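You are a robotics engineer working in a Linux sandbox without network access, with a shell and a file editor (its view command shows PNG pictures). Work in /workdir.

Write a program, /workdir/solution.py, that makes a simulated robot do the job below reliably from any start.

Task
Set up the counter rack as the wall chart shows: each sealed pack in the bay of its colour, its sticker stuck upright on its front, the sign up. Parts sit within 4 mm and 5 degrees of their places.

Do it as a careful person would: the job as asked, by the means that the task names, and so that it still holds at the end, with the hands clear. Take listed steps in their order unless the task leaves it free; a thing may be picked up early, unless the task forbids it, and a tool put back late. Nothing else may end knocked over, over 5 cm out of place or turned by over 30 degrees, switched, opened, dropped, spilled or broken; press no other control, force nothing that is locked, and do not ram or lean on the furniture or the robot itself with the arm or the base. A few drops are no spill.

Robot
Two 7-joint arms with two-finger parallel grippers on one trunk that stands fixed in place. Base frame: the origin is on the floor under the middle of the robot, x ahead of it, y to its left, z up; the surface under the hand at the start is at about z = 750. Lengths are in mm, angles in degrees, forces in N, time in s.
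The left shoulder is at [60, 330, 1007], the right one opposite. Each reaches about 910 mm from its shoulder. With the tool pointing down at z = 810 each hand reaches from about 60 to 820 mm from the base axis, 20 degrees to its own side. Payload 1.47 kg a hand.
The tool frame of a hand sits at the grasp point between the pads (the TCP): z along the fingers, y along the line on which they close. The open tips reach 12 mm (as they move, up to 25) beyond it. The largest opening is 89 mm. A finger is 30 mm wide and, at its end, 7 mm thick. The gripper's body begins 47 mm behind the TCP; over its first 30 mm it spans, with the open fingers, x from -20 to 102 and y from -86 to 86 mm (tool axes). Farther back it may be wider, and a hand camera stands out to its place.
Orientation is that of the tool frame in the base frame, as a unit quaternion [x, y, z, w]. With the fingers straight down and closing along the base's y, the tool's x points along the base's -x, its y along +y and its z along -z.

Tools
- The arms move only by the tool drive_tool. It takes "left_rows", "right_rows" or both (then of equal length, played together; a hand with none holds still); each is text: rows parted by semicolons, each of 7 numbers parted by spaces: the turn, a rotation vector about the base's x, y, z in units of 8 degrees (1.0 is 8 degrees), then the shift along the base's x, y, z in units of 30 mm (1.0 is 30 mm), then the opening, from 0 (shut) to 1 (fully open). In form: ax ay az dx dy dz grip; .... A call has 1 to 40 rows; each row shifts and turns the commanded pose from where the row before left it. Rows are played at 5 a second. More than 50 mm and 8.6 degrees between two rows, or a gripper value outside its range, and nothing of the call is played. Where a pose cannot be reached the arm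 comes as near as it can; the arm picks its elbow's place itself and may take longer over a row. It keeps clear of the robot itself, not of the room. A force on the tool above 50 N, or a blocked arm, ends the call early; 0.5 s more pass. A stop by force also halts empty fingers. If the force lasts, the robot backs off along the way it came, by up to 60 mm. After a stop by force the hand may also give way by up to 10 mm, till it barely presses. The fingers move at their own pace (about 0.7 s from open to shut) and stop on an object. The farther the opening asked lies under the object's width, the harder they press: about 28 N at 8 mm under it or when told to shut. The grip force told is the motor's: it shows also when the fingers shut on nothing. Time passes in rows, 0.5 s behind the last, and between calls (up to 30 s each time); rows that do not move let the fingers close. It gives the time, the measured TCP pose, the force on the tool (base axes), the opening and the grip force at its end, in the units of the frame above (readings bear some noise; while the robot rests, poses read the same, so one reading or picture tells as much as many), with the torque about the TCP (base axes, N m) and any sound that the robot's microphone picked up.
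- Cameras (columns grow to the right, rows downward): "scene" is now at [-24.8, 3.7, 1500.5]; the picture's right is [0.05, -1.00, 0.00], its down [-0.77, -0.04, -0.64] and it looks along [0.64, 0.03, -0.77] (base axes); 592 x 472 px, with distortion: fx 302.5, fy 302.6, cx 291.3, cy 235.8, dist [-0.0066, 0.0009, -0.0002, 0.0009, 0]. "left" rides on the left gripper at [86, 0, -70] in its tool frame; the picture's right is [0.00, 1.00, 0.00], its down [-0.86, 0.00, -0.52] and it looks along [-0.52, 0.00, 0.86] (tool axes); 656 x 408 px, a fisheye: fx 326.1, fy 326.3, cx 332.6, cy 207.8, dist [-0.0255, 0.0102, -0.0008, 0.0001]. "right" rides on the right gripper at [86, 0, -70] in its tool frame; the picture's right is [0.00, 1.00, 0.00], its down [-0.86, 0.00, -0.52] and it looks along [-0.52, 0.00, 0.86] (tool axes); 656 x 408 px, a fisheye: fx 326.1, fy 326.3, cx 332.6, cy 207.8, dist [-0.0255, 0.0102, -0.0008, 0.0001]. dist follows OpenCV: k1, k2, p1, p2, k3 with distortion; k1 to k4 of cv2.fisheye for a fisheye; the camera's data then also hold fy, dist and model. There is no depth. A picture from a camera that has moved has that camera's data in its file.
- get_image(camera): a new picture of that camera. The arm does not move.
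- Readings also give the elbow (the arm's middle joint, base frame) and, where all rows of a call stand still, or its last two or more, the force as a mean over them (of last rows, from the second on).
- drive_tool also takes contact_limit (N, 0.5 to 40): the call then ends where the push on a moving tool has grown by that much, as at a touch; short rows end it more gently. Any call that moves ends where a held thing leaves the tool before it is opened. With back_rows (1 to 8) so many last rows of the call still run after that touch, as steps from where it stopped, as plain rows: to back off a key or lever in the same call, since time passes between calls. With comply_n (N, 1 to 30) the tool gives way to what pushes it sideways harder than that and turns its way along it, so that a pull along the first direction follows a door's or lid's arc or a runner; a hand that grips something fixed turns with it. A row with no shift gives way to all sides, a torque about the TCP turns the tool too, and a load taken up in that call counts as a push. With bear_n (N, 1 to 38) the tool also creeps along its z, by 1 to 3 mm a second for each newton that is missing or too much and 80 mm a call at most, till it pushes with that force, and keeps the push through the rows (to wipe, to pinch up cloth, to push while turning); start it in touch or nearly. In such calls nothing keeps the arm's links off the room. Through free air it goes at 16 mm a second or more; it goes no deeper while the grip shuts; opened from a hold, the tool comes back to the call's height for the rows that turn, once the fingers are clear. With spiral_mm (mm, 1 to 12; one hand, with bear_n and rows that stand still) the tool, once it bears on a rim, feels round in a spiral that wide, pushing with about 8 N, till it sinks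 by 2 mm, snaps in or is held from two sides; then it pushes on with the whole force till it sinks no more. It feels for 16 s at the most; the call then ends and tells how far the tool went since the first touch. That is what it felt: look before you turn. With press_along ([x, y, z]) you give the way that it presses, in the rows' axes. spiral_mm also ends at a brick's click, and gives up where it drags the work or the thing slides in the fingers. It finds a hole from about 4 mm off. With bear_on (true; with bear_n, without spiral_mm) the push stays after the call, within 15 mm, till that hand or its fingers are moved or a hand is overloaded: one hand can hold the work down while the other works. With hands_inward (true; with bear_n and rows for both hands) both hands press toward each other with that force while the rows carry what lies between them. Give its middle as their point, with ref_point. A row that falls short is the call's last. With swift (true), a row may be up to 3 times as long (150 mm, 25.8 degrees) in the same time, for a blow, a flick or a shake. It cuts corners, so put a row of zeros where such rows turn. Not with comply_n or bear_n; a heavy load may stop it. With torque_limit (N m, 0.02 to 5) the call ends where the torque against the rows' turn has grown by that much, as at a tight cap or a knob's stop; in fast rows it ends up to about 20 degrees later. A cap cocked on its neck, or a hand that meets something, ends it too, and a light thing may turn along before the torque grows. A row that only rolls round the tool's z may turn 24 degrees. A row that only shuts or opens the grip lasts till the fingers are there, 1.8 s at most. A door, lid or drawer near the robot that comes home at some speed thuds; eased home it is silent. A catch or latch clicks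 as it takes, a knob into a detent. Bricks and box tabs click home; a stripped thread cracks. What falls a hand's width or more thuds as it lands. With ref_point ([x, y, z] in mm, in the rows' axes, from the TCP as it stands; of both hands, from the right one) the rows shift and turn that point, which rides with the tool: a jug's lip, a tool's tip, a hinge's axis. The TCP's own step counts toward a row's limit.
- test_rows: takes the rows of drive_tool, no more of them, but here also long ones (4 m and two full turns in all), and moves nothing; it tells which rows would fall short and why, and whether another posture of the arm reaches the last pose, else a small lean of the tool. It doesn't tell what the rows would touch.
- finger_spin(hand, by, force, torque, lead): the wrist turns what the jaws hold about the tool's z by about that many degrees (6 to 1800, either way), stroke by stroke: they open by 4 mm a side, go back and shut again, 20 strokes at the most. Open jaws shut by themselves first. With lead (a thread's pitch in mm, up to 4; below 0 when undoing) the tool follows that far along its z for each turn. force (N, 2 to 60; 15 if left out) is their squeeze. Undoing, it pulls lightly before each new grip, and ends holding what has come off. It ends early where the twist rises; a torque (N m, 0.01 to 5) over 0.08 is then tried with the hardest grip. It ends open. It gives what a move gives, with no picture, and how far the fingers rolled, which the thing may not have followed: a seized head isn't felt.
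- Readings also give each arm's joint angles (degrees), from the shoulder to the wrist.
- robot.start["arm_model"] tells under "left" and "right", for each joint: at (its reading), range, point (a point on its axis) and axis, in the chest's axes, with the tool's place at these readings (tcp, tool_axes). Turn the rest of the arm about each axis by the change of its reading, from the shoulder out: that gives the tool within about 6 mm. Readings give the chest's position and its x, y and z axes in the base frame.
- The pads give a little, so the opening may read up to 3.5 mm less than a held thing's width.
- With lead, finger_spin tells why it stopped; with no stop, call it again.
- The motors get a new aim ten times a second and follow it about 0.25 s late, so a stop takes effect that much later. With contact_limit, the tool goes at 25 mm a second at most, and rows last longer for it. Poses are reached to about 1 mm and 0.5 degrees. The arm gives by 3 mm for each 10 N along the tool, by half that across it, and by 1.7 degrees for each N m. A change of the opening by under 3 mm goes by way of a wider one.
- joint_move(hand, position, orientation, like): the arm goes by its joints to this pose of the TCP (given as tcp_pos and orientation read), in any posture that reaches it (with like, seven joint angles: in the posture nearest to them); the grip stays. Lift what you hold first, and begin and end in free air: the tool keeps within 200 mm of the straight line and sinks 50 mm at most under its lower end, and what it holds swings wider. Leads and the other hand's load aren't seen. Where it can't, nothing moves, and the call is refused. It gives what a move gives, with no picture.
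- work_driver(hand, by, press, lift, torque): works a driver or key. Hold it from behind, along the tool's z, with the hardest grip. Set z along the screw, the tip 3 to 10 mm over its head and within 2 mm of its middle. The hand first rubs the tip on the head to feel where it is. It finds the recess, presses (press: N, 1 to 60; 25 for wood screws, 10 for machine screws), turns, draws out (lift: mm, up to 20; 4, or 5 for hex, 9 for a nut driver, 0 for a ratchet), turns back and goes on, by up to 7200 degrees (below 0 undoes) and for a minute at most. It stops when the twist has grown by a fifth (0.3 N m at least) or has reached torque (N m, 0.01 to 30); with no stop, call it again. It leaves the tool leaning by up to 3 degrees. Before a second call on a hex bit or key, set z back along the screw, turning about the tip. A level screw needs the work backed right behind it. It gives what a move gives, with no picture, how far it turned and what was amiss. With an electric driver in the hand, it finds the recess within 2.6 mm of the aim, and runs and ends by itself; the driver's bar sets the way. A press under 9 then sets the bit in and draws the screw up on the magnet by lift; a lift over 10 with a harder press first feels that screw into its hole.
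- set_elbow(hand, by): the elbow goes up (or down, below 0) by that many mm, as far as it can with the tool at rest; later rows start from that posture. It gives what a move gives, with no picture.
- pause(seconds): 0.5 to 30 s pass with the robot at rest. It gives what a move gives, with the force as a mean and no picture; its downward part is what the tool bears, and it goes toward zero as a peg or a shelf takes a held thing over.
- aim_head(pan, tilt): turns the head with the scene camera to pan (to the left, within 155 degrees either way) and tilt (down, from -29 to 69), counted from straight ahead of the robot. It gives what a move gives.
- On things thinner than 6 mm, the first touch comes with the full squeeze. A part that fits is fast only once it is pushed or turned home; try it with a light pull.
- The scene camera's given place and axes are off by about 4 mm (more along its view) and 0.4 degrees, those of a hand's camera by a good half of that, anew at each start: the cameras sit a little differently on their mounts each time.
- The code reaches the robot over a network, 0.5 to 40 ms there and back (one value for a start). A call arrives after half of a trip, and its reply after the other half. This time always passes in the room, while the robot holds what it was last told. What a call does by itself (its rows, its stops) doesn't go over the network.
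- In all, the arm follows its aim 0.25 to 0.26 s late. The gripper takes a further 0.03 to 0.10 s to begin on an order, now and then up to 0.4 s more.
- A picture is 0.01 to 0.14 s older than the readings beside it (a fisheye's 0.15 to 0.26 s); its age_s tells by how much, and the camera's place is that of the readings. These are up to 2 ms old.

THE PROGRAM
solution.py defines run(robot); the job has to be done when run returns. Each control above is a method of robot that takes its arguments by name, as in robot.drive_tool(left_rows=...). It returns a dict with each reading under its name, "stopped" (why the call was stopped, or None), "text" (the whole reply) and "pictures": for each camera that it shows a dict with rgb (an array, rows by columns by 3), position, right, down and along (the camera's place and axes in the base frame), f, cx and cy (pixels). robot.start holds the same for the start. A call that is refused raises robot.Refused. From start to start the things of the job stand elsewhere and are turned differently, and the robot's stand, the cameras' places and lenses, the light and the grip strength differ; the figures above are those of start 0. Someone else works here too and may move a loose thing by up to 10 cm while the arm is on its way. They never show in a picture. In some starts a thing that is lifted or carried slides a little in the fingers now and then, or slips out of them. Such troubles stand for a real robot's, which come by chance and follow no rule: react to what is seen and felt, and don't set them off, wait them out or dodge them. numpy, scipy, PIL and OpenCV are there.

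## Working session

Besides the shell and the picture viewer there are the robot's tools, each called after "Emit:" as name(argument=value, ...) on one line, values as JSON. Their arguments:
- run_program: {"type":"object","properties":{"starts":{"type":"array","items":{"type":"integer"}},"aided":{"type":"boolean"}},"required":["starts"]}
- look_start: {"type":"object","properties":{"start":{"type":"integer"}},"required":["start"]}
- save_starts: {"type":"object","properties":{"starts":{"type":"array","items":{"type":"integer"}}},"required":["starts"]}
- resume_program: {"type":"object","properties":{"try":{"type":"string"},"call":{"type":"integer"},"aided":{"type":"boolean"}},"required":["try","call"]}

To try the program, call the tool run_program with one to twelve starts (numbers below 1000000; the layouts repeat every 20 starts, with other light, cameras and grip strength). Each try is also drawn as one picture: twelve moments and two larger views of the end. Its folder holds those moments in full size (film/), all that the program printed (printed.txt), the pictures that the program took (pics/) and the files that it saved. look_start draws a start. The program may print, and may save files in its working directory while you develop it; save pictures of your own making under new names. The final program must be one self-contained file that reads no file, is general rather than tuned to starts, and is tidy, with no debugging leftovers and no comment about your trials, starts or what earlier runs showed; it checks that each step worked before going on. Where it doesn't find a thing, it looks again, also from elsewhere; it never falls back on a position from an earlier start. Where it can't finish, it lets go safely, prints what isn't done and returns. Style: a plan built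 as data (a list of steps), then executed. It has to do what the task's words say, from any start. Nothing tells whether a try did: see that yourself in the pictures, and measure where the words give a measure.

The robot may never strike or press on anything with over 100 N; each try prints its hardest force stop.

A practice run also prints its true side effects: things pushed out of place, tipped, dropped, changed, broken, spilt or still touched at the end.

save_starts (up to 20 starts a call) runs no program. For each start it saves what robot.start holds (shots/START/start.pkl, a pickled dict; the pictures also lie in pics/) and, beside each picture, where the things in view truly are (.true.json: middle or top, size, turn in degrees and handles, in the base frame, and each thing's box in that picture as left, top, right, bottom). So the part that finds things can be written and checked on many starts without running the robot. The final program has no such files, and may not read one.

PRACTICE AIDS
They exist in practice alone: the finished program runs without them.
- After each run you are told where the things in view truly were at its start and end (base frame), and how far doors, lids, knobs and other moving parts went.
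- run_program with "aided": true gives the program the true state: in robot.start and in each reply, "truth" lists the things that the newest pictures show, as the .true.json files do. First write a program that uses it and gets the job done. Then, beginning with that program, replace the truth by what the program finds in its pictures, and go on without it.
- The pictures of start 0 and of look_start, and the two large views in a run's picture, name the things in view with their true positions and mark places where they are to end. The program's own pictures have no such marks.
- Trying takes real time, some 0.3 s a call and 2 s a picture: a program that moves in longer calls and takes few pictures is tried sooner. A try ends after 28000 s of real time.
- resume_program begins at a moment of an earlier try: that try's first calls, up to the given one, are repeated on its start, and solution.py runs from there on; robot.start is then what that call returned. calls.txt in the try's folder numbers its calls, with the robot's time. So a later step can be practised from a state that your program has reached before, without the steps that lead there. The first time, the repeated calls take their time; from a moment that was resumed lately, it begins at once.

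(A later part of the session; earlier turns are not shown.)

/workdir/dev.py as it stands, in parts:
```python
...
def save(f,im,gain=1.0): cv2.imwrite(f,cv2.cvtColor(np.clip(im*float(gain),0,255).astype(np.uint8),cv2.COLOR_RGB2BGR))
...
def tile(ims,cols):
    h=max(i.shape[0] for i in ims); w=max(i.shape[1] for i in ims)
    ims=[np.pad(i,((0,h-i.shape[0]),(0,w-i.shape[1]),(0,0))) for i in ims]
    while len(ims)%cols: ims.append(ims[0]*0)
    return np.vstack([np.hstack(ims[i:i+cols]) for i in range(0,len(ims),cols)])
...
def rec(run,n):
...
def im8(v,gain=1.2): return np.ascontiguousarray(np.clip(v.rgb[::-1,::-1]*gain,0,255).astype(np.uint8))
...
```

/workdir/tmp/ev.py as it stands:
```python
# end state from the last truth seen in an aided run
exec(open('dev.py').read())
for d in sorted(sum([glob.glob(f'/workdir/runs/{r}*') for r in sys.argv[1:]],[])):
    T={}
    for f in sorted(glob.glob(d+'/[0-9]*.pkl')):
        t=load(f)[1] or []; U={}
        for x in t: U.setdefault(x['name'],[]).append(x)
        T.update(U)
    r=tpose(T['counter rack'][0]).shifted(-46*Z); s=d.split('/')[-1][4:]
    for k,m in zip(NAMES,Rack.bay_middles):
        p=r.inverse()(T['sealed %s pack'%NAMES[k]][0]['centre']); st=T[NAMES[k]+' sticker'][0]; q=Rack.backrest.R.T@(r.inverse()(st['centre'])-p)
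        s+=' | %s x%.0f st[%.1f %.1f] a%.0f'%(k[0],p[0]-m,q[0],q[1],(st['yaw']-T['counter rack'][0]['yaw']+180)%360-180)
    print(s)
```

Emit:
run_program(starts=[48,46,60,61,63,65,74,76,77,78], aided=true)

```text
start 48: the program ran to its end; ended at 696 s after 355 calls; force stops 0; side effects: none; picture: runs/030_start48/film.png
truly, at the start (base frame, mm): counter rack middle [613.0, -59.0, 796.0], turned -80.0 degrees; sealed tart pack middle [555.0, 292.0, 763.0], turned 179.0 degrees; tart sticker middle [618.0, -331.0, 805.0], turned -126.0 degrees; sealed pillow biscuit pack middle [474.0, 142.0, 763.0], turned 177.0 degrees; pillow biscuit sticker middle [559.0, -412.0, 805.0], turned -126.0 degrees; sealed berry biscuit pack middle [462.0, 292.0, 763.0], turned 166.0 degrees; berry biscuit sticker middle [647.0, -291.0, 805.0], turned -126.0 degrees; sealed matcha biscuit pack middle [641.0, 209.0, 763.0], turned -179.0 degrees; matcha biscuit sticker middle [588.0, -372.0, 805.0], turned -126.0 degrees; sign post middle [430.0, -39.0, 757.0], turned -114.0 degrees; sign post middle [477.0, -18.0, 757.0], turned -116.0 degrees; shop sign middle [452.0, -318.0, 776.0], turned -81.0 degrees; sticker stand middle [603.0, -352.0, 780.0], turned -126.0 degrees
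truly, at the end (base frame, mm): counter rack middle [614.0, -59.0, 796.0], turned -80.0 degrees; sealed tart pack middle [590.0, 59.0, 824.0], turned -80.0 degrees; tart sticker middle [578.0, 59.0, 831.0], turned -80.0 degrees; sealed pillow biscuit pack middle [603.0, -19.0, 824.0], turned -80.0 degrees; pillow biscuit sticker middle [592.0, -19.0, 832.0], turned -80.0 degrees; sealed berry biscuit pack middle [616.0, -98.0, 824.0], turned -80.0 degrees; berry biscuit sticker middle [606.0, -100.0, 832.0], turned -80.0 degrees; sealed matcha biscuit pack middle [630.0, -177.0, 824.0], turned -80.0 degrees; matcha biscuit sticker middle [620.0, -179.0, 833.0], turned -80.0 degrees; sign post middle [678.0, -169.0, 847.0], turned 100.0 degrees; sign post middle [638.0, 67.0, 847.0], turned -81.0 degrees; shop sign middle [658.0, -51.0, 940.0], turned 100.0 degrees

start 46: the program ran to its end; ended at 924 s after 478 calls; force stops 0; side effects: none; picture: runs/030_start46/film.png
truly, at the start (base frame, mm): counter rack middle [671.0, -26.0, 796.0], turned -93.0 degrees; sealed tart pack middle [609.0, 282.0, 763.0], turned -178.0 degrees; tart sticker middle [616.0, -336.0, 805.0], turned -79.0 degrees; sealed pillow biscuit pack middle [529.0, 126.0, 763.0], turned -172.0 degrees; pillow biscuit sticker middle [635.0, -434.0, 805.0], turned -79.0 degrees; sealed berry biscuit pack middle [517.0, 297.0, 763.0], turned -174.0 degrees; berry biscuit sticker middle [607.0, -287.0, 805.0], turned -79.0 degrees; sealed matcha biscuit pack middle [691.0, 296.0, 763.0], turned 175.0 degrees; matcha biscuit sticker middle [625.0, -385.0, 805.0], turned -79.0 degrees; sign post middle [492.0, -83.0, 757.0], turned -134.0 degrees; sign post middle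 [564.0, -42.0, 757.0], turned -133.0 degrees; shop sign middle [515.0, -322.0, 776.0], turned -99.0 degrees; sticker stand middle [621.0, -361.0, 780.0], turned -79.0 degrees; mix label middle [785.0, -280.0, 750.0], turned -78.0 degrees
truly, at the end (base frame, mm): counter rack middle [673.0, -27.0, 796.0], turned -93.0 degrees; sealed tart pack middle [676.0, 93.0, 824.0], turned -93.0 degrees; tart sticker middle [664.0, 93.0, 830.0], turned -94.0 degrees; sealed pillow biscuit pack middle [671.0, 14.0, 824.0], turned -93.0 degrees; pillow biscuit sticker middle [660.0, 14.0, 831.0], turned -93.0 degrees; sealed berry biscuit pack middle [667.0, -66.0, 824.0], turned -93.0 degrees; berry biscuit sticker middle [655.0, -67.0, 830.0], turned -94.0 degrees; sealed matcha biscuit pack middle [662.0, -146.0, 824.0], turned -93.0 degrees; matcha biscuit sticker middle [650.0, -147.0, 830.0], turned -93.0 degrees; sign post middle [725.0, 90.0, 847.0], turned 87.0 degrees; sign post middle [710.0, -149.0, 847.0], turned 87.0 degrees; shop sign middle [718.0, -29.0, 940.0], turned 86.0 degrees

start 60: the program ran to its end; ended at 758 s after 392 calls; force stops 0; side effects: none; picture: runs/030_start60/film.png
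truly, at the start (base frame, mm): counter rack middle [601.0, 83.0, 796.0], turned -91.0 degrees; sealed tart pack middle [560.0, 411.0, 763.0], turned -176.0 degrees; tart sticker middle [621.0, -212.0, 805.0], turned -85.0 degrees; sealed pillow biscuit pack middle [483.0, 229.0, 763.0], turned -173.0 degrees; pillow biscuit sticker middle [629.0, -312.0, 805.0], turned -85.0 degrees; sealed berry biscuit pack middle [459.0, 392.0, 763.0], turned 175.0 degrees; berry biscuit sticker middle [617.0, -162.0, 805.0], turned -85.0 degrees; sealed matcha biscuit pack middle [644.0, 352.0, 763.0], turned 177.0 degrees; matcha biscuit sticker middle [625.0, -262.0, 805.0], turned -85.0 degrees; sign post middle [445.0, 56.0, 757.0], turned -131.0 degrees; sign post middle [497.0, 17.0, 757.0], turned -143.0 degrees; shop sign middle [507.0, -229.0, 776.0], turned -94.0 degrees; sticker stand middle [623.0, -237.0, 780.0], turned -85.0 degrees; mix label middle [735.0, -180.0, 750.0], turned -78.0 degrees
truly, at the end (base frame, mm): counter rack middle [602.0, 83.0, 796.0], turned -91.0 degrees; sealed tart pack middle [601.0, 204.0, 824.0], turned -91.0 degrees; tart sticker middle [589.0, 205.0, 830.0], turned -91.0 degrees; sealed pillow biscuit pack middle [599.0, 123.0, 824.0], turned -91.0 degrees; pillow biscuit sticker middle [588.0, 123.0, 832.0], turned -91.0 degrees; sealed berry biscuit pack middle [597.0, 44.0, 824.0], turned -91.0 degrees; berry biscuit sticker middle [585.0, 43.0, 830.0], turned -91.0 degrees; sealed matcha biscuit pack middle [595.0, -36.0, 824.0], turned -91.0 degrees; matcha biscuit sticker middle [583.0, -38.0, 830.0], turned -91.0 degrees; sign post middle [649.0, 202.0, 847.0], turned -91.0 degrees; sign post middle [644.0, -38.0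, 847.0], turned 89.0 degrees; shop sign middle [647.0, 83.0, 940.0], turned 89.0 degrees

start 61: the program ran to its end; ended at 775 s after 393 calls; force stops 0; side effects: none; picture: runs/030_start61/film.png
truly, at the start (base frame, mm): counter rack middle [515.0, 51.0, 796.0], turned -87.0 degrees; sealed tart pack middle [461.0, 412.0, 763.0], turned -175.0 degrees; tart sticker middle [477.0, -229.0, 805.0], turned -82.0 degrees; sealed pillow biscuit pack middle [357.0, 243.0, 763.0], turned -175.0 degrees; pillow biscuit sticker middle [491.0, -328.0, 805.0], turned -82.0 degrees; sealed berry biscuit pack middle [364.0, 408.0, 763.0], turned 20.0 degrees; berry biscuit sticker middle [470.0, -179.0, 805.0], turned -82.0 degrees; sealed matcha biscuit pack middle [548.0, 329.0, 763.0], turned 177.0 degrees; matcha biscuit sticker middle [484.0, -278.0, 805.0], turned -82.0 degrees; sign post middle [369.0, 18.0, 757.0], turned -132.0 degrees; sign post middle [409.0, 81.0, 757.0], turned -135.0 degrees; shop sign middle [374.0, -226.0, 776.0], turned -85.0 degrees; sticker stand middle [481.0, -253.0, 780.0], turned -82.0 degrees; mix label middle [635.0, -180.0, 750.0], turned -78.0 degrees; backing paper middle [635.0, -180.0, 750.0], turned -78.0 degrees; tart label middle [685.0, -165.0, 750.0], turned -98.0 degrees
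truly, at the end (base frame, mm): counter rack middle [516.0, 51.0, 796.0], turned -87.0 degrees; sealed tart pack middle [505.0, 171.0, 824.0], turned -87.0 degrees; tart sticker middle [494.0, 169.0, 831.0], turned -87.0 degrees; sealed pillow biscuit pack middle [510.0, 90.0, 824.0], turned -87.0 degrees; pillow biscuit sticker middle [497.0, 89.0, 829.0], turned -86.0 degrees; sealed berry biscuit pack middle [514.0, 12.0, 824.0], turned -87.0 degrees; berry biscuit sticker middle [502.0, 11.0, 830.0], turned -87.0 degrees; sealed matcha biscuit pack middle [519.0, -69.0, 824.0], turned -87.0 degrees; matcha biscuit sticker middle [507.0, -69.0, 830.0], turned -87.0 degrees; sign post middle [554.0, 173.0, 847.0], turned -87.0 degrees; sign post middle [568.0, -66.0, 847.0], turned 93.0 degrees; shop sign middle [560.0, 54.0, 940.0], turned 93.0 degrees; blue marker pen middle [647.0, -688.0, 822.0], turned -57.0 degrees; mesh pen holder middle [620.0, -716.0, 796.0], turned -86.0 degrees
truly, parts that move: kitchen scale tare button slides from 0 (shut) to 2 (open) mm: -0 at the start, -0 to -0 on the way, -0 at the end

start 63: the program ran to its end; ended at 710 s after 367 calls; force stops 0; side effects: none; picture: runs/030_start63/film.png
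truly, at the start (base frame, mm): counter rack middle [534.0, 38.0, 796.0], turned -89.0 degrees; sealed tart pack middle [469.0, 369.0, 763.0], turned -176.0 degrees; tart sticker middle [500.0, -260.0, 805.0], turned -108.0 degrees; sealed pillow biscuit pack middle [371.0, 193.0, 763.0], turned 60.0 degrees; pillow biscuit sticker middle [469.0, -355.0, 805.0], turned -108.0 degrees; sealed berry biscuit pack middle [355.0, 370.0, 763.0], turned 12.0 degrees; berry biscuit sticker middle [515.0, -213.0, 805.0], turned -108.0 degrees; sealed matcha biscuit pack middle [548.0, 303.0, 763.0], turned 178.0 degrees; matcha biscuit sticker middle [484.0, -308.0, 805.0], turned -108.0 degrees; sign post middle [344.0, -41.0, 757.0], turned -116.0 degrees; sign post middle [414.0, -13.0, 757.0], turned -122.0 degrees; shop sign middle [389.0, -290.0, 776.0], turned -97.0 degrees; sticker stand middle [492.0, -284.0, 780.0], turned -108.0 degrees; mix label middle [635.0, -230.0, 750.0], turned -78.0 degrees; tongs middle [650.0, -25.0, 765.0], turned -84.0 degrees; tart label middle [685.0, -215.0, 750.0], turned -98.0 degrees
truly, at the end (base frame, mm): counter rack middle [535.0, 38.0, 796.0], turned -89.0 degrees; sealed tart pack middle [529.0, 159.0, 824.0], turned -89.0 degrees; tart sticker middle [518.0, 159.0, 831.0], turned -89.0 degrees; sealed pillow biscuit pack middle [530.0, 78.0, 824.0], turned -89.0 degrees; pillow biscuit sticker middle [519.0, 78.0, 831.0], turned -89.0 degrees; sealed berry biscuit pack middle [532.0, -2.0, 824.0], turned -89.0 degrees; berry biscuit sticker middle [520.0, -4.0, 831.0], turned -89.0 degrees; sealed matcha biscuit pack middle [533.0, -82.0, 824.0], turned -89.0 degrees; matcha biscuit sticker middle [521.0, -82.0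, 830.0], turned -89.0 degrees; sign post middle [582.0, -82.0, 847.0], turned 91.0 degrees; sign post middle [577.0, 159.0, 847.0], turned -89.0 degrees; shop sign middle [580.0, 38.0, 940.0], turned 91.0 degrees; blue marker pen middle [647.0, -738.0, 822.0], turned -57.0 degrees; sticker stand middle [492.0, -284.0, 780.0], turned -108.0 degrees

start 65: the program ran to its end; ended at 751 s after 383 calls; force stops 0; side effects: none; picture: runs/030_start65/film.png
truly, at the start (base frame, mm): counter rack middle [574.0, -42.0, 796.0], turned -93.0 degrees; sealed tart pack middle [505.0, 312.0, 763.0], turned -167.0 degrees; tart sticker middle [567.0, -321.0, 805.0], turned -109.0 degrees; sealed pillow biscuit pack middle [430.0, 144.0, 763.0], turned 15.0 degrees; pillow biscuit sticker middle [534.0, -416.0, 805.0], turned -109.0 degrees; sealed berry biscuit pack middle [414.0, 303.0, 763.0], turned -177.0 degrees; berry biscuit sticker middle [583.0, -274.0, 805.0], turned -109.0 degrees; sealed matcha biscuit pack middle [598.0, 253.0, 763.0], turned 178.0 degrees; matcha biscuit sticker middle [551.0, -369.0, 805.0], turned -109.0 degrees; sign post middle [398.0, -50.0, 757.0], turned -119.0 degrees; sign post middle [468.0, -49.0, 757.0], turned -125.0 degrees; shop sign middle [435.0, -297.0, 776.0], turned -95.0 degrees; sticker stand middle [559.0, -345.0, 780.0], turned -109.0 degrees; mix label middle [685.0, -280.0, 750.0], turned -78.0 degrees; backing paper middle [685.0, -280.0, 750.0], turned -78.0 degrees; tart label middle [735.0, -265.0, 750.0], turned -98.0 degrees
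truly, at the end (base frame, mm): counter rack middle [575.0, -42.0, 796.0], turned -93.0 degrees; sealed tart pack middle [577.0, 79.0, 824.0], turned -93.0 degrees; tart sticker middle [567.0, 82.0, 832.0], turned -93.0 degrees; sealed pillow biscuit pack middle [573.0, -2.0, 824.0], turned -93.0 degrees; pillow biscuit sticker middle [563.0, -1.0, 834.0], turned -93.0 degrees; sealed berry biscuit pack middle [569.0, -80.0, 824.0], turned -93.0 degrees; berry biscuit sticker middle [558.0, -79.0, 833.0], turned -92.0 degrees; sealed matcha biscuit pack middle [564.0, -161.0, 824.0], turned -93.0 degrees; matcha biscuit sticker middle [554.0, -159.0, 832.0], turned -93.0 degrees; sign post middle [613.0, -164.0, 847.0], turned 87.0 degrees; sign post middle [626.0, 76.0, 847.0], turned -93.0 degrees; shop sign middle [620.0, -44.0, 940.0], turned 87.0 degrees; sticker stand middle [559.0, -345.0, 780.0], turned -109.0 degrees

start 74: the program ran to its end; ended at 717 s after 368 calls; force stops 0; side effects: none; picture: runs/030_start74/film.png
truly, at the start (base frame, mm): counter rack middle [527.0, -38.0, 796.0], turned -93.0 degrees; sealed tart pack middle [457.0, 295.0, 763.0], turned -179.0 degrees; tart sticker middle [561.0, -314.0, 805.0], turned -100.0 degrees; sealed pillow biscuit pack middle [386.0, 138.0, 763.0], turned -175.0 degrees; pillow biscuit sticker middle [543.0, -413.0, 805.0], turned -100.0 degrees; sealed berry biscuit pack middle [358.0, 306.0, 763.0], turned 19.0 degrees; berry biscuit sticker middle [570.0, -265.0, 805.0], turned -100.0 degrees; sealed matcha biscuit pack middle [544.0, 258.0, 763.0], turned -179.0 degrees; matcha biscuit sticker middle [552.0, -364.0, 805.0], turned -100.0 degrees; sign post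 middle [343.0, -26.0, 757.0], turned -128.0 degrees; sign post middle [428.0, -34.0, 757.0], turned -125.0 degrees; shop sign middle [378.0, -326.0, 776.0], turned 107.0 degrees; sticker stand middle [557.0, -339.0, 780.0], turned -100.0 degrees; weighing bowl middle [670.0, 270.0, 784.0], turned -90.0 degrees; mix label middle [635.0, -280.0, 750.0], turned -78.0 degrees; backing paper middle [635.0, -280.0, 750.0], turned -78.0 degrees
truly, at the end (base frame, mm): counter rack middle [527.0, -39.0, 796.0], turned -93.0 degrees; sealed tart pack middle [530.0, 82.0, 824.0], turned -93.0 degrees; tart sticker middle [519.0, 84.0, 832.0], turned -93.0 degrees; sealed pillow biscuit pack middle [526.0, 2.0, 824.0], turned -93.0 degrees; pillow biscuit sticker middle [514.0, 4.0, 831.0], turned -93.0 degrees; sealed berry biscuit pack middle [521.0, -77.0, 824.0], turned -93.0 degrees; berry biscuit sticker middle [510.0, -76.0, 831.0], turned -93.0 degrees; sealed matcha biscuit pack middle [517.0, -158.0, 824.0], turned -93.0 degrees; matcha biscuit sticker middle [507.0, -156.0, 832.0], turned -93.0 degrees; sign post middle [579.0, 79.0, 847.0], turned -93.0 degrees; sign post middle [566.0, -161.0, 847.0], turned 87.0 degrees; shop sign middle [572.0, -41.0, 940.0], turned -93.0 degrees; sticker stand middle [556.0, -339.0, 780.0], turned -100.0 degrees

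start 76: the program ran to its end; ended at 769 s after 406 calls; force stops 0; side effects: none; picture: runs/030_start76/film.png
truly, at the start (base frame, mm): counter rack middle [601.0, -17.0, 796.0], turned -92.0 degrees; sealed tart pack middle [555.0, 243.0, 763.0], turned 168.0 degrees; tart sticker middle [578.0, -341.0, 805.0], turned -73.0 degrees; sealed pillow biscuit pack middle [463.0, 126.0, 763.0], turned -170.0 degrees; pillow biscuit sticker middle [608.0, -436.0, 805.0], turned -73.0 degrees; sealed berry biscuit pack middle [458.0, 309.0, 763.0], turned -170.0 degrees; berry biscuit sticker middle [563.0, -293.0, 805.0], turned -73.0 degrees; sealed matcha biscuit pack middle [649.0, 279.0, 763.0], turned -180.0 degrees; matcha biscuit sticker middle [593.0, -388.0, 805.0], turned -73.0 degrees; sign post middle [448.0, -36.0, 757.0], turned -120.0 degrees; sign post middle [506.0, -45.0, 757.0], turned -123.0 degrees; shop sign middle [447.0, -271.0, 776.0], turned -85.0 degrees; sticker stand middle [586.0, -364.0, 780.0], turned -73.0 degrees; mix label middle [735.0, -280.0, 750.0], turned -78.0 degrees
truly, at the end (base frame, mm): counter rack middle [602.0, -17.0, 796.0], turned -92.0 degrees; sealed tart pack middle [602.0, 103.0, 824.0], turned -92.0 degrees; tart sticker middle [591.0, 104.0, 830.0], turned -92.0 degrees; sealed pillow biscuit pack middle [599.0, 21.0, 824.0], turned -92.0 degrees; pillow biscuit sticker middle [588.0, 23.0, 830.0], turned -92.0 degrees; sealed berry biscuit pack middle [597.0, -56.0, 824.0], turned -92.0 degrees; berry biscuit sticker middle [586.0, -54.0, 832.0], turned -90.0 degrees; sealed matcha biscuit pack middle [594.0, -136.0, 824.0], turned -92.0 degrees; matcha biscuit sticker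 middle [582.0, -137.0, 830.0], turned -92.0 degrees; sign post middle [651.0, 101.0, 847.0], turned -92.0 degrees; sign post middle [642.0, -139.0, 847.0], turned 88.0 degrees; shop sign middle [647.0, -19.0, 940.0], turned 88.0 degrees; sticker stand middle [585.0, -365.0, 780.0], turned -73.0 degrees

start 77: the program ran to its end; ended at 809 s after 428 calls; force stops 0; side effects: none; picture: runs/030_start77/film.png
truly, at the start (base frame, mm): counter rack middle [522.0, -2.0, 796.0], turned -85.0 degrees; sealed tart pack middle [435.0, 340.0, 763.0], turned -175.0 degrees; tart sticker middle [501.0, -267.0, 805.0], turned -106.0 degrees; sealed pillow biscuit pack middle [379.0, 200.0, 763.0], turned 155.0 degrees; pillow biscuit sticker middle [474.0, -363.0, 805.0], turned -106.0 degrees; sealed berry biscuit pack middle [353.0, 356.0, 763.0], turned -176.0 degrees; berry biscuit sticker middle [515.0, -219.0, 805.0], turned -106.0 degrees; sealed matcha biscuit pack middle [543.0, 280.0, 763.0], turned -180.0 degrees; matcha biscuit sticker middle [487.0, -315.0, 805.0], turned -106.0 degrees; sign post middle [359.0, 19.0, 757.0], turned -131.0 degrees; sign post middle [421.0, -39.0, 757.0], turned -113.0 degrees; shop sign middle [388.0, -279.0, 776.0], turned -93.0 degrees; sticker stand middle [494.0, -291.0, 780.0], turned -106.0 degrees; weighing bowl middle [670.0, 320.0, 784.0], turned -90.0 degrees; mix label middle [635.0, -230.0, 750.0], turned -78.0 degrees; tongs middle [650.0, -25.0, 765.0], turned -84.0 degrees
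truly, at the end (base frame, mm): counter rack middle [523.0, -2.0, 796.0], turned -85.0 degrees; sealed tart pack middle [510.0, 119.0, 824.0], turned -85.0 degrees; tart sticker middle [498.0, 117.0, 830.0], turned -86.0 degrees; sealed pillow biscuit pack middle [516.0, 38.0, 824.0], turned -85.0 degrees; pillow biscuit sticker middle [505.0, 37.0, 830.0], turned -85.0 degrees; sealed berry biscuit pack middle [523.0, -43.0, 824.0], turned -85.0 degrees; berry biscuit sticker middle [511.0, -44.0, 831.0], turned -85.0 degrees; sealed matcha biscuit pack middle [529.0, -121.0, 824.0], turned -85.0 degrees; matcha biscuit sticker middle [517.0, -124.0, 830.0], turned -85.0 degrees; sign post middle [558.0, 122.0, 847.0], turned -85.0 degrees; sign post middle [578.0, -118.0, 847.0], turned 94.0 degrees; shop sign middle [568.0, 2.0, 940.0], turned 94.0 degrees; blue marker pen middle [647.0, -738.0, 822.0], turned -57.0 degrees; sticker stand middle [494.0, -291.0, 780.0], turned -106.0 degrees

start 78: the program ran to its end; ended at 1162 s after 541 calls; force stops 0; side effects: none; picture: runs/030_start78/film.png
truly, at the start (base frame, mm): counter rack middle [677.0, 70.0, 796.0], turned -90.0 degrees; sealed tart pack middle [609.0, 400.0, 763.0], turned -12.0 degrees; tart sticker middle [697.0, -196.0, 805.0], turned -97.0 degrees; sealed pillow biscuit pack middle [518.0, 258.0, 763.0], turned 173.0 degrees; pillow biscuit sticker middle [685.0, -295.0, 805.0], turned -97.0 degrees; sealed berry biscuit pack middle [505.0, 400.0, 763.0], turned 170.0 degrees; berry biscuit sticker middle [704.0, -147.0, 805.0], turned -97.0 degrees; sealed matcha biscuit pack middle [698.0, 353.0, 763.0], turned 178.0 degrees; matcha biscuit sticker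 middle [691.0, -246.0, 805.0], turned -97.0 degrees; sign post middle [496.0, 72.0, 757.0], turned -116.0 degrees; sign post middle [547.0, 60.0, 757.0], turned -125.0 degrees; shop sign middle [543.0, -177.0, 776.0], turned -73.0 degrees; weighing bowl middle [820.0, 370.0, 784.0], turned -90.0 degrees; blue marker pen middle [797.0, -688.0, 822.0], turned -57.0 degrees; mesh pen holder middle [770.0, -716.0, 796.0], turned -86.0 degrees; blue marker cap middle [797.0, -704.0, 768.0], turned -57.0 degrees
truly, at the end (base frame, mm): counter rack middle [678.0, 70.0, 796.0], turned -90.0 degrees; sealed tart pack middle [673.0, 190.0, 824.0], turned -90.0 degrees; tart sticker middle [662.0, 190.0, 831.0], turned -89.0 degrees; sealed pillow biscuit pack middle [674.0, 107.0, 824.0], turned -90.0 degrees; pillow biscuit sticker middle [662.0, 108.0, 831.0], turned -90.0 degrees; sealed berry biscuit pack middle [674.0, 28.0, 824.0], turned -90.0 degrees; berry biscuit sticker middle [663.0, 28.0, 831.0], turned -90.0 degrees; sealed matcha biscuit pack middle [675.0, -51.0, 824.0], turned -90.0 degrees; matcha biscuit sticker middle [663.0, -52.0, 831.0], turned -90.0 degrees; sign post middle [722.0, 190.0, 847.0], turned -90.0 degrees; sign post middle [724.0, -50.0, 847.0], turned -90.0 degrees; shop sign middle [722.0, 70.0, 940.0], turned 90.0 degrees; batch card middle [270.0, 878.0, 871.0], turned -4.0 degrees
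```

```bash
cd /workdir; ./py tmp/ev.py 030; grep -h "TROUBLE\|CRASH\|sits .* off\|Not done" runs/030*/log.txt /dev/null -H | cut -c10-150; cat > tmp/of.py <<'EOF'
import glob,sys,numpy as np,re
from collections import defaultdict
D=defaultdict(list)
for f in glob.glob(f'/workdir/runs/{sys.argv[1]}*/offs.txt'):
    for l in open(f):
        w=l.split()
        if w[2]=='0': D[w[1],'/'.join(w[-1].split('/')[-4:])].append((float(w[3]),float(w[4])))
for k,a in sorted(D.items()):
    a=np.array(a)
    if len(a)>8: print(k,len(a),'d %.1f/%.1f/%.1f a %.1f/%.1f'%(np.median(a[:,0]),np.percentile(a[:,0],90),a[:,0].max(),np.median(a[:,1]),a[:,1].max()))
EOF
python3 tmp/of.py 030
```

```text
start46 | t x0 st[0.6 -0.8] a-1 | p x-1 st[0.6 0.6] a0 | b x-1 st[1.6 -0.8] a-1 | m x-1 st[1.6 -0.8] a0
start48 | t x-0 st[-2.1 0.2] a0 | p x-1 st[-1.9 1.5] a0 | b x-1 st[0.2 1.8] a0 | m x-1 st[0.2 2.7] a0
start60 | t x-1 st[-0.8 -0.8] a0 | p x0 st[0.2 1.4] a0 | b x-1 st[1.2 -0.8] a0 | m x-1 st[2.2 -0.8] a0
start61 | t x-0 st[1.4 0.5] a0 | p x1 st[0.3 -2.2] a1 | b x-1 st[0.4 -0.8] a0 | m x-0 st[-0.6 -0.8] a0
start63 | t x-1 st[-0.2 0.6] a0 | p x-0 st[-0.2 0.6] a0 | b x-0 st[1.8 0.0] a0 | m x-0 st[-0.2 -0.8] a0
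start65 | t x-1 st[-2.5 1.9] a0 | p x0 st[-0.5 3.6] a0 | b x-2 st[-0.4 2.3] a1 | m x-1 st[-1.5 1.9] a0
start74 | t x-1 st[-1.4 1.4] a0 | p x-1 st[-1.4 0.0] a0 | b x-2 st[-0.4 0.5] a0 | m x-1 st[-1.5 1.9] a0
start76 | t x0 st[-0.6 -0.3] a0 | p x2 st[-1.6 -0.3] a0 | b x-1 st[-1.6 1.4] a2 | m x-1 st[1.4 -0.8] a0
start77 | t x-2 st[0.9 -0.9] a-1 | p x-0 st[0.0 -0.3] a0 | b x1 st[-0.0 0.0] a0 | m x-1 st[1.9 -0.9] a0
start78 | t x-0 st[0.0 0.6] a1 | p x3 st[-1.0 0.1] a0 | b x2 st[-0.0 0.6] a0 | m x1 st[1.0 0.1] a0
start46/log.txt:E TROUBLE the rack isn't where it was
start46/log.txt:E TROUBLE the left hand didn't arrive (stopped in row 15 (left hand): the held thing left the tool; the commanded pose is now
start46/log.txt:E TROUBLE the left hand didn't arrive (out of reach)
start60/log.txt:E TROUBLE the fingers didn't get round the pillow pack
start65/log.txt:E TROUBLE the left hand didn't arrive (out of reach)
start76/log.txt:E TROUBLE the right hand didn't arrive (stopped in row 11 (right hand): the held thing left the tool; the commanded pose is n
start78/log.txt:E TROUBLE the fingers didn't get round the matcha pack
start78/log.txt:E TROUBLE the fingers didn't get round the matcha pack
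start78/log.txt:E TROUBLE the fingers didn't get round the matcha pack
('l', 'approach/drag/press/drive') 16 d 2.8/4.2/5.0 a 0.1/0.3
('l', 'approach/hover/go/swing') 33 d 0.5/0.8/1.4 a 0.2/0.4
('l', 'approach/hover/look/picture') 57 d 0.8/1.3/2.4 a 0.1/0.3
('l', 'carry_out/install/move/drive') 87 d 1.7/2.5/63.2 a 0.3/43.7
('l', 'carry_out/install/sits_right/drive') 14 d 1.1/1.7/2.5 a 0.0/0.2
('l', 'carry_out/stick/go/swing') 9 d 0.4/0.6/0.6 a 0.2/0.3
('l', 'carry_out/stick/move/drive') 40 d 1.4/2.3/3.4 a 0.2/0.7
('l', 'carry_out/survey/go/swing') 39 d 0.6/0.9/1.4 a 0.3/0.4
('l', 'carry_out/survey/look/picture') 62 d 0.4/1.0/2.4 a 0.1/0.3
('l', 'grasp/lies_between_fingers/look/picture') 55 d 0.7/1.1/1.5 a 0.1/0.3
('l', 'hover/go/move/drive') 101 d 1.6/2.8/4.2 a 0.2/0.7
('l', 'hover/park/go/swing') 11 d 0.5/0.7/0.8 a 0.3/0.4
('l', 'insert/measure/look/picture') 154 d 0.6/1.0/1.7 a 0.1/0.3
('l', 'install/grasp/feel/drive') 55 d 1.5/2.2/2.8 a 0.3/0.6
('l', 'install/grasp/grip/drive') 54 d 0.4/0.8/2.3 a 0.1/0.6
('l', 'install/grasp/move/drive') 62 d 0.9/1.5/2.2 a 0.2/0.5
('l', 'install/insert/feel/drive') 89 d 1.1/1.6/2.4 a 0.3/0.6
('l', 'install/let_go/grip/drive') 51 d 0.6/1.1/1.8 a 0.1/0.5
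('l', 'install/sits_right/look/picture') 85 d 0.5/0.9/1.3 a 0.0/0.2
('l', 'install/watcher/go/swing') 12 d 0.5/0.7/0.8 a 0.2/0.4
('l', 'let_go/back_off/move/drive') 53 d 1.2/1.9/2.4 a 0.1/0.3
('l', 'park/go/move/drive') 52 d 1.6/2.7/13.9 a 0.2/0.7
('l', 'stick/check/look/picture') 40 d 0.8/1.2/1.4 a 0.1/0.3
('l', 'stick/go/move/drive') 49 d 1.4/2.5/4.1 a 0.2/0.5
('l', 'stick/lay/move/drive') 200 d 1.4/2.1/3.9 a 0.2/0.6
('l', 'stick/lay/press/drive') 120 d 3.1/4.2/4.6 a 0.2/0.6
('l', 'stick/measure/look/picture') 40 d 0.8/1.4/2.4 a 0.2/0.4
('l', 'survey/go/move/drive') 26 d 1.8/3.1/4.8 a 0.1/0.4
('l', 'survey/park/go/swing') 21 d 0.5/0.7/0.9 a 0.3/0.4
('l', 'watcher/go/move/drive') 32 d 1.7/2.9/3.6 a 0.2/0.5
('r', 'approach/drag/press/drive') 14 d 2.4/4.1/4.3 a 0.1/0.2
('r', 'approach/hover/go/swing') 9 d 0.6/1.0/1.2 a 0.2/0.4
('r', 'approach/hover/look/picture') 22 d 0.6/1.4/1.6 a 0.2/0.3
('r', 'carry_out/install/move/drive') 27 d 1.4/2.2/3.3 a 0.3/0.6
('r', 'carry_out/stick/move/drive') 40 d 1.1/1.9/2.2 a 0.3/0.4
('r', 'carry_out/survey/go/swing') 12 d 0.5/0.7/0.8 a 0.3/0.3
('r', 'carry_out/survey/look/picture') 31 d 0.6/1.2/1.8 a 0.1/0.2
('r', 'clear_hands/park/go/swing') 11 d 0.6/0.8/1.0 a 0.3/0.5
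('r', 'fetch/find_on_liner/go/swing') 30 d 0.6/0.7/0.8 a 0.2/0.4
('r', 'fetch/find_on_liner/look/picture') 40 d 0.7/1.4/1.6 a 0.1/0.3
('r', 'fetch/peel/feel/drive') 40 d 1.2/2.5/3.9 a 0.3/0.4
('r', 'fetch/peel/go/swing') 31 d 0.5/0.7/0.8 a 0.2/0.5
('r', 'fetch/peel/grip/drive') 40 d 0.9/1.4/1.8 a 0.2/0.6
('r', 'fetch/peel/look/picture') 40 d 0.7/1.4/2.6 a 0.1/0.3
('r', 'fetch/peel/move/drive') 40 d 1.0/1.6/2.0 a 0.2/0.4
('r', 'find_on_liner/go/move/drive') 64 d 1.2/2.5/3.7 a 0.2/0.4
('r', 'grasp/lies_between_fingers/look/picture') 22 d 0.6/1.1/1.3 a 0.2/0.2
('r', 'hover/go/move/drive') 38 d 1.4/2.8/3.5 a 0.3/0.5
('r', 'insert/measure/look/picture') 66 d 0.6/1.0/1.5 a 0.1/0.4
('r', 'install/grasp/feel/drive') 22 d 1.3/2.2/2.8 a 0.3/0.5
('r', 'install/grasp/grip/drive') 22 d 0.3/0.6/0.9 a 0.1/0.7
('r', 'install/grasp/move/drive') 22 d 0.6/1.4/1.5 a 0.2/0.4
('r', 'install/insert/feel/drive') 33 d 1.3/2.4/2.9 a 0.3/0.5
('r', 'install/let_go/grip/drive') 21 d 0.6/1.3/1.5 a 0.0/0.6
('r', 'install/sits_right/look/picture') 31 d 0.5/0.8/1.7 a 0.0/0.3
('r', 'install/watcher/go/swing') 10 d 0.6/0.8/0.8 a 0.2/0.3
('r', 'lay/back_off/move/drive') 40 d 1.1/1.8/2.4 a 0.0/0.4
('r', 'let_go/back_off/move/drive') 21 d 1.3/2.1/3.1 a 0.1/0.6
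('r', 'park/go/move/drive') 44 d 1.6/3.0/4.8 a 0.2/0.5
('r', 'peel/go/move/drive') 71 d 1.6/2.8/5.2 a 0.2/0.5
('r', 'stick/carry/move/drive') 41 d 1.5/2.1/2.7 a 0.3/0.6
('r', 'stick/lay/grip/drive') 40 d 0.2/0.9/1.4 a 0.0/0.7
('r', 'stick/lay/move/drive') 80 d 1.1/1.7/2.3 a 0.2/0.5
('r', 'survey/go/move/drive') 21 d 1.8/2.8/3.5 a 0.2/0.4
('r', 'survey/park/go/swing') 21 d 0.4/0.6/0.8 a 0.2/0.3
('r', 'watcher/go/move/drive') 20 d 1.4/2.1/2.9 a 0.3/0.4
```

```bash
cd /workdir && awk '/E >> stick on the pillow/,/E >> stick on the berry/' runs/030_start65/log.txt | grep "^E\|#" | cut -c1-150 > /tmp/a; n0=$(grep -o "#[0-9]*" /tmp/a | head -1 | tr -d '#'); n1=$(grep -o "#[0-9]*" /tmp/a | tail -1| tr -d '#'); grep "^E" /tmp/a; awk -v a=$n0 -v b=$n1 '{n=substr($1,2)+0; if(n>=a&&n<=b)print}' runs/030_start65/offs.txt | cut -c1-100; for s in 46 60 65 76 78; do echo == $s; grep -B5 -m3 TROUBLE runs/030_start$s/log.txt | cut -c1-170; done
```

```text
E >> stick on the pillow sticker
E recog sticker stand True fit 1.00 like 0.76 moved [0.3 0.1] err [1.5 0.  0. ] y0.1 t0/0
E liner pillow sticker True fit 1.00 like 0.87 err [ 1.2  0.3 -1.2] y0.1 t60/60
E recog rack True fit 0.99 like 0.55 moved [0.8 0. ] err [-0.9 -0.4  0. ] y-0.2 t0/0
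E spot pillow sticker True fit 1.00 like 0.84 moved [-2.   0.6  0. ] [-0.  0. -0.] err [ 0.4 -1.5  0.4] y-0.0 t100/100
E recog rack True fit 0.95 like 0.45 moved [0.3 0. ] err [-1.  -0.1  0. ] y-0.2 t0/0
E spot pillow sticker True fit 1.00 like 0.90 moved [0.2 3.7 0. ] [ 0. -0.  0.] err [-0.4 -0.6 -0.1] y-0.2 t60/60
E >> stick on the berry sticker
#177 l 0 1.6 0.4 [ 1.3  0.3 -0.9] carry_out/stick/go/move/drive
#178 r 0 1.2 0.3 [-0.6  1.   0.1] find_on_liner/go/move/drive
#179 r 0 0.7 0.1 [-0.   0.6  0.4] fetch/find_on_liner/go/swing
#180 r 0 1.7 0.1 [-1.3 -1.  -0.3] find_on_liner/go/move/drive
#181 r 0 0.7 0.1 [-0.7 -0.3  0.2] fetch/find_on_liner/look/picture
#183 r 0 0.6 0.2 [-0.3  0.5 -0.3] fetch/peel/go/move/drive
#184 r 0 0.6 0.3 [-0.2 -0.5  0.1] stick/fetch/peel/go/swing
#185 r 0 2.5 0.3 [1.2 1.7 1.3] fetch/peel/go/move/drive
#186 r 0 1.3 0.1 [0.5 0.7 0.9] stick/fetch/peel/look/picture
#188 r 0 1.3 0.4 [-1.1 -0.5 -0.5] stick/fetch/peel/feel/drive
#189 r 0 0.6 0.2 [-0.4 -0.4  0.1] stick/fetch/peel/grip/drive
#190 r 0 1.4 0.3 [-0.4 -0.5 -1.2] stick/fetch/peel/move/drive
#191 r 0 2.1 0.3 [-1.7  0.3 -1.2] carry_out/stick/carry/move/drive
#192 r 0 1.0 0.3 [-0.6  0.8  0.1] carry_out/stick/move/drive
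#193 l 0 1.0 0.2 [ 0.6  0.6 -0.5] carry_out/stick/measure/look/picture
#195 r 0 2.0 0.4 [ 1.7 -0.9  0.6] carry_out/stick/lay/move/drive
#196 l 0 2.0 0.5 [ 0.3 -1.7 -1.1] carry_out/stick/lay/move/drive
#197 l 0 1.9 0.5 [-0.7  0.8  1.6] carry_out/stick/lay/move/drive
#198 l 0 4.0 0.3 [ 3.8 -0.3 -1.3] carry_out/stick/lay/press/drive
#199 r 0 0.3 0.0 [0.  0.1 0.3] carry_out/stick/lay/grip/drive
#200 r 0 1.2 0.1 [-0.8  0.   0.9] carry_out/stick/lay/move/drive
#201 r 0 0.6 0.1 [-0.1  0.1  0.6] stick/lay/back_off/move/drive
#202 l 0 1.2 0.6 [ 0.6  0.4 -1. ] carry_out/stick/lay/move/drive
#203 l 0 3.7 0.3 [ 3.1  0.1 -2. ] carry_out/stick/lay/press/drive
#204 l 0 1.3 0.2 [0.8 1.  0.4] carry_out/stick/lay/move/drive
#205 l 0 4.3 0.1 [ 3.9 -0.2 -1.9] carry_out/stick/lay/press/drive
#206 l 0 1.0 0.0 [ 0.6  0.5 -0.6] carry_out/stick/lay/move/drive
#207 l 0 0.3 0.4 [ 0.3 -0.1 -0.1] carry_out/stick/move/drive
#208 l 0 0.5 0.2 [ 0.3 -0.4 -0.2] carry_out/stick/check/look/picture
== 46
E recog rack True fit 0.94 like 0.43 moved [5.9 0.2] err [1.2 0.6 0. ] y-0.5 t0/0
E refit tart pack fit 1.00 moved [ 0.1 -0.2  0.1] [0. 0. 0.] err [ 0.5  0.2 -0.4] y0.3 t60/60 was [ 0.4  0.4 -0.5] y0.3 t60/60
  #91 drive l install/insert/feel [688  90 891] F [0.2, 0.9, -0.9] w 56.0  
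  #93 pic l insert/measure/look
E recog rack False fit 0.50 like 0.52 moved [0. 0.] err [1.2 0.6 0. ] y-0.5 t0/0
E TROUBLE the rack isn't where it was
--
  #154 drive l install/grasp/feel [647 317 779] F [0.1, 0.5, 0.1] w 66.6  
  #156 pic l lies_between_fingers/look
E between matcha pack True fit 0.90 [0.5 0. ] err [1.1 0.4 0. ] y-0.0 t0/0
  #157 drive l install/grasp/grip [647 317 780] F [-0.9, 0.3, 0.3] w 55.9  
  #158 drive l carry_out/install [561 184 828] F [1.0, 0.8, -0.3] w 48.2 STOP stopped in row 15 (left hand): the held thing left the tool 
E TROUBLE the left hand didn't arrive (stopped in row 15 (left hand): the held thing left the tool; the commanded pose is now the measured one)
--
E recog rack True fit 0.93 like 0.54 moved [0.1 0. ] err [-0.2  0.4  0. ] y-0.5 t0/0
E spot matcha sticker True fit 1.00 like 0.89 moved [ 2.  -0.6 -0. ] [0.  0.  0.1] err [ 0.5  0.  -0.6] y-0.5 t60/60
E >> stand the left post
E plan ('post', 'right', 'lean 35', 25)
  #326 drive l park/go [ 583  -30 1011] F [-0.6, -0.2, 0.2] w 0.0  
E TROUBLE the left hand didn't arrive (out of reach)
== 60
  #41 drive l install/grasp [483 225 839] F [-0.5, -0.5, 0.3] w 66.0  
  #42 drive l install/grasp/feel [482 224 778] F [0.7, 0.2, 0.0] w 66.0  
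  #44 pic l lies_between_fingers/look
E between pillow pack False fit 0.18 [1.4 0.3] err [-0.2 66.7  0. ] y-0.2 t0/0
  #45 drive l install/grasp [483 223 839] F [0.7, 0.5, 0.2] w 66.0  
E TROUBLE the fingers didn't get round the pillow pack
== 65
  #97 drive l install/grasp/feel [572 236 778] F [0.4, 0.6, 0.1] w 65.9  
  #99 pic l lies_between_fingers/look
E between matcha pack True fit 0.86 [0.4 0.1] err [ 1.3 -0.2  0. ] y-0.0 t0/0
  #100 drive l install/grasp/grip [572 236 778] F [0.3, 0.0, 0.4] w 56.0  
  #101 drive l carry_out/install [562 -56 960] F [1.4, 0.2, 0.1] w 56.0  
E TROUBLE the left hand didn't arrive (out of reach)
== 76
  #304 drive r install/grasp/feel [481  37 780] F [1.0, 0.2, 0.6] w 32.1  
  #306 pic r lies_between_fingers/look
E between post True fit 1.00 [0.3 0. ] err [-0.3  0.8  0. ] y-22.5 t0/90
  #307 drive r install/grasp/grip [481  37 780] F [-0.2, -0.4, 0.0] w 14.1  
  #308 drive r carry_out/install [511   0 892] F [1.4, -1.0, 1.6] w 0.3 STOP stopped in row 11 (right hand): the held thing left the tool heard: thud 
E TROUBLE the right hand didn't arrive (stopped in row 11 (right hand): the held thing left the tool; the commanded pose is now the measured one)
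== 78
E recog matcha pack True fit 0.96 like 0.37 moved [3.  0.4] err [1.8 0.6 0. ] y0.1 t0/0
E find matcha pack False False err [1.8 0.6 0. ] y0.1 t0/0
  #133 drive l install/grasp [696 350 838] F [-1.0, -0.6, 0.4] w 65.8  
  #134 drive l install/grasp/feel [695 351 787] F [-0.2, 0.4, -0.5] w 65.8 STOP stopped in row 12 (left hand): TOUCH 
  #135 drive l install/grasp [695 350 847] F [0.1, 0.7, 0.1] w 65.8  
E TROUBLE the fingers didn't get round the matcha pack
--
E recog matcha pack True fit 0.99 like 0.39 moved [3.2 0.2] err [1.4 0.8 0. ] y0.0 t0/0
E find matcha pack False False err [1.4 0.8 0. ] y0.0 t0/0
  #183 drive l install/grasp [698 350 839] F [0.2, -0.5, 0.4] w 66.0  
  #184 drive l install/grasp/feel [698 349 783] F [0.1, 0.5, -0.1] w 66.0 STOP stopped in row 13 (left hand): TOUCH 
  #185 drive l install/grasp [698 348 842] F [-1.1, -0.6, -0.3] w 66.0  
E TROUBLE the fingers didn't get round the matcha pack
--
E recog matcha pack True fit 0.97 like 0.39 moved [3.5 0.1] err [1.7 0.5 0. ] y0.1 t0/0
E find matcha pack False False err [1.7 0.5 0. ] y0.1 t0/0
  #233 drive l install/grasp [696 350 839] F [1.1, 0.1, 0.3] w 66.2  
  #234 drive l install/grasp/feel [699 350 785] F [-1.1, -0.1, 0.6] w 66.2 STOP stopped in row 12 (left hand): TOUCH 
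  #235 drive l install/grasp [699 352 846] F [0.3, 0.2, -0.5] w 66.2  
E TROUBLE the fingers didn't get round the matcha pack
```

```bash
cd /workdir && grep -n "bowl\|E plan\|E drag\|TROUBLE\|E >>" runs/030_start78/log.txt | head -50 | cut -c1-140; echo; sed -n '/#84 /,/#93 /p' runs/030_start46/log.txt | cut -c1-170; echo; sed -n '/#90 /,/#104 /p' runs/030_start65/log.txt | cut -c1-170;  grep -A1 "^#101 " runs/030_start65/offs.txt; grep -B1 -A1 "^#326 " runs/030_start46/offs.txt; grep -h "^ *10[01]\b" runs/030_start65/calls.txt | cut -c1-300
```

```text
1:E >> find the rack and the parts
14:E find bowl False False err ?
45:E find bowl False False err ?
69:E find bowl False False err ?
70:E >> seat the first pack
71:E plan ('berry pack', 'left', 'lean 30', 37)
97:E >> seat the second pack
98:E plan ('pillow pack', 'left', 'lean 30', 37)
154:E >> seat the third pack
155:E plan ('tart pack', 'left', 'lean 30', 17)
182:E >> seat the last pack
183:E plan ('matcha pack', 'left', 'lean 30', 37)
193:E TROUBLE the fingers didn't get round the matcha pack
194:E >> seat the last pack: the fingers didn't get round the matcha pack
216:E find bowl False False err ?
237:E find bowl False False err ?
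258:E find bowl False False err ?
259:E plan ('matcha pack', 'left', 'lean 30', 37)
267:E TROUBLE the fingers didn't get round the matcha pack
268:E >> seat the last pack: the fingers didn't get round the matcha pack
289:E find bowl False False err ?
308:E find bowl False False err ?
329:E find bowl False False err ?
330:E plan ('matcha pack', 'left', 'lean 30', 37)
338:E TROUBLE the fingers didn't get round the matcha pack
339:E >> seat the last pack: the fingers didn't get round the matcha pack
360:E find bowl False False err ?
381:E find bowl False False err ?
401:E find bowl False False err ?
402:E plan ('matcha pack', 'left', 'lean 30', 37)
428:E >> stick on the tart sticker
465:E >> stick on the pillow sticker
501:E >> stick on the berry sticker
537:E >> stick on the matcha sticker
573:E >> stand the left post
574:E plan ('post', 'left', 'lean 45', 25)
608:E >> stand the right post
609:E plan ('post', 'left', 'lean 35', 25)
644:E >> put up the sign
645:E plan ('sign', 'right', 'lean 45', 25)
677:E >> take the hands clear

  #84 drive l install/insert/feel [681  91 890] F [-0.5, -0.1, -0.7] w 56.0  
  #86 pic l insert/measure/look
E recog rack True fit 0.62 like 0.51 moved [0.9 0.3] err [ 2.2 -6.1  0. ] y0.3 t0/0
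E refit tart pack fit 1.00 moved [-0.1 -0.   0.5] [-0.1 -0.  -0. ] err [ 0.4 -0.  -0.5] y0.8 t60/60 was [ 0.4  0.  -1.1] y0.8 t60/60
  #87 drive l install/insert/feel [676  92 876] F [0.2, -0.6, -0.7] w 56.0 STOP stopped in row 8 (left hand): TOUCH 
  #88 drive l insert/draw_out [677  91 909] F [0.4, -0.1, 0.4] w 56.0  
  #90 pic l insert/measure/look
E recog rack True fit 0.94 like 0.43 moved [5.9 0.2] err [1.2 0.6 0. ] y-0.5 t0/0
E refit tart pack fit 1.00 moved [ 0.1 -0.2  0.1] [0. 0. 0.] err [ 0.5  0.2 -0.4] y0.3 t60/60 was [ 0.4  0.4 -0.5] y0.3 t60/60
  #91 drive l install/insert/feel [688  90 891] F [0.2, 0.9, -0.9] w 56.0  
  #93 pic l insert/measure/look

  #90 pic l approach/drag/look
E recog matcha pack True fit 1.00 like 0.55 moved [0.8 0.2] err [ 1.3 -0.2  0. ] y0.2 t0/0
E find matcha pack False False err [ 1.3 -0.2  0. ] y0.2 t0/0
E plan ('matcha pack', 'left', 'lean 30', 37)
  #92 drive l hover/go [571 236 848] F [0.0, 0.0, -0.2] w 65.9  
  #94 pic l approach/hover/look
E recog matcha pack True fit 0.96 like 0.62 moved [0.  0.2] err [ 1.3 -0.2  0. ] y-0.0 t0/0
E find matcha pack False False err [ 1.3 -0.2  0. ] y-0.0 t0/0
  #96 drive l install/grasp [571 236 839] F [0.5, -0.4, 0.1] w 65.9  
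  #97 drive l install/grasp/feel [572 236 778] F [0.4, 0.6, 0.1] w 65.9  
  #99 pic l lies_between_fingers/look
E between matcha pack True fit 0.86 [0.4 0.1] err [ 1.3 -0.2  0. ] y-0.0 t0/0
  #100 drive l install/grasp/grip [572 236 778] F [0.3, 0.0, 0.4] w 56.0  
  #101 drive l carry_out/install [562 -56 960] F [1.4, 0.2, 0.1] w 56.0  
E TROUBLE the left hand didn't arrive (out of reach)
E >> seat the last pack: the left hand didn't arrive (out of reach)
  #102 drive l put_down/carry [571 236 806] F [0.6, -0.6, -0.6] w 56.0  
  #103 drive l clear_hands/put_down/feel [571 236 779] F [-0.5, 1.0, -1.2] w 56.0  
  #104 drive l put_down/let_go/grip [571 236 779] F [0.0, 0.0, -0.2] w 63.9  
#101 l 0 63.2 43.7 [ 1.5 61.  16.2] carry_out/install/move/drive
#102 l 0 2.0 0.5 [-0.9  0.4 -1.7] clear_hands/put_down/carry/move/drive
#324 l 0 0.3 0.2 [-0.3 -0.   0.1] carry_out/stick/check/look/picture
#326 l 0 13.9 0.7 [ -0.5   0.3 -13.9] hover/park/go/move/drive
#327 r 0 0.8 0.0 [-0.7  0.3  0.2] run/carry_out/clear_hands/drive
100 191.6 s drive_tool
101 199.3 s drive_tool
```

```bash
cd /workdir && cat > tmp/v2.py <<'EOF'
__name__='x'; exec(open('tmp/v1.py').read())
ims=[]
for run,n in [a.split(':') for a in sys.argv[1:]]:
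    v=rec(run,int(n)); ims.append(im8(v,1.3))
save('tmp/o.png',tile(ims,2))
EOF
grep " pic " runs/030_start78/log.txt | head -9 | cut -c1-60; grep " pic " runs/030_start78/log.txt | grep "#13"; ./py tmp/v2.py 030_start78:9 030_start78:12 030_start78:131 030_start46:93 2>&1 | tail -3
```

```text
  #3 pic r carry_out/survey/look
  #7 pic l carry_out/survey/look
  #10 pic l carry_out/survey/look
  #14 pic r carry_out/survey/look
  #18 pic l carry_out/survey/look
  #21 pic l carry_out/survey/look
  #27 pic r carry_out/survey/look
  #32 pic l carry_out/survey/look
  #36 pic l carry_out/survey/look
  #131 pic l approach/hover/look
  File "<string>", line 80, in rec
  File "<string>", line 4, in load
FileNotFoundError: [Errno 2] No such file or directory: '/workdir/runs/030_start78/009.pkl'
```

```bash
cd /workdir && ./py tmp/v2.py 030_start78:10 030_start78:21 030_start78:131 030_start46:93 2>&1 | tail -3
```

```text
(no output)
```

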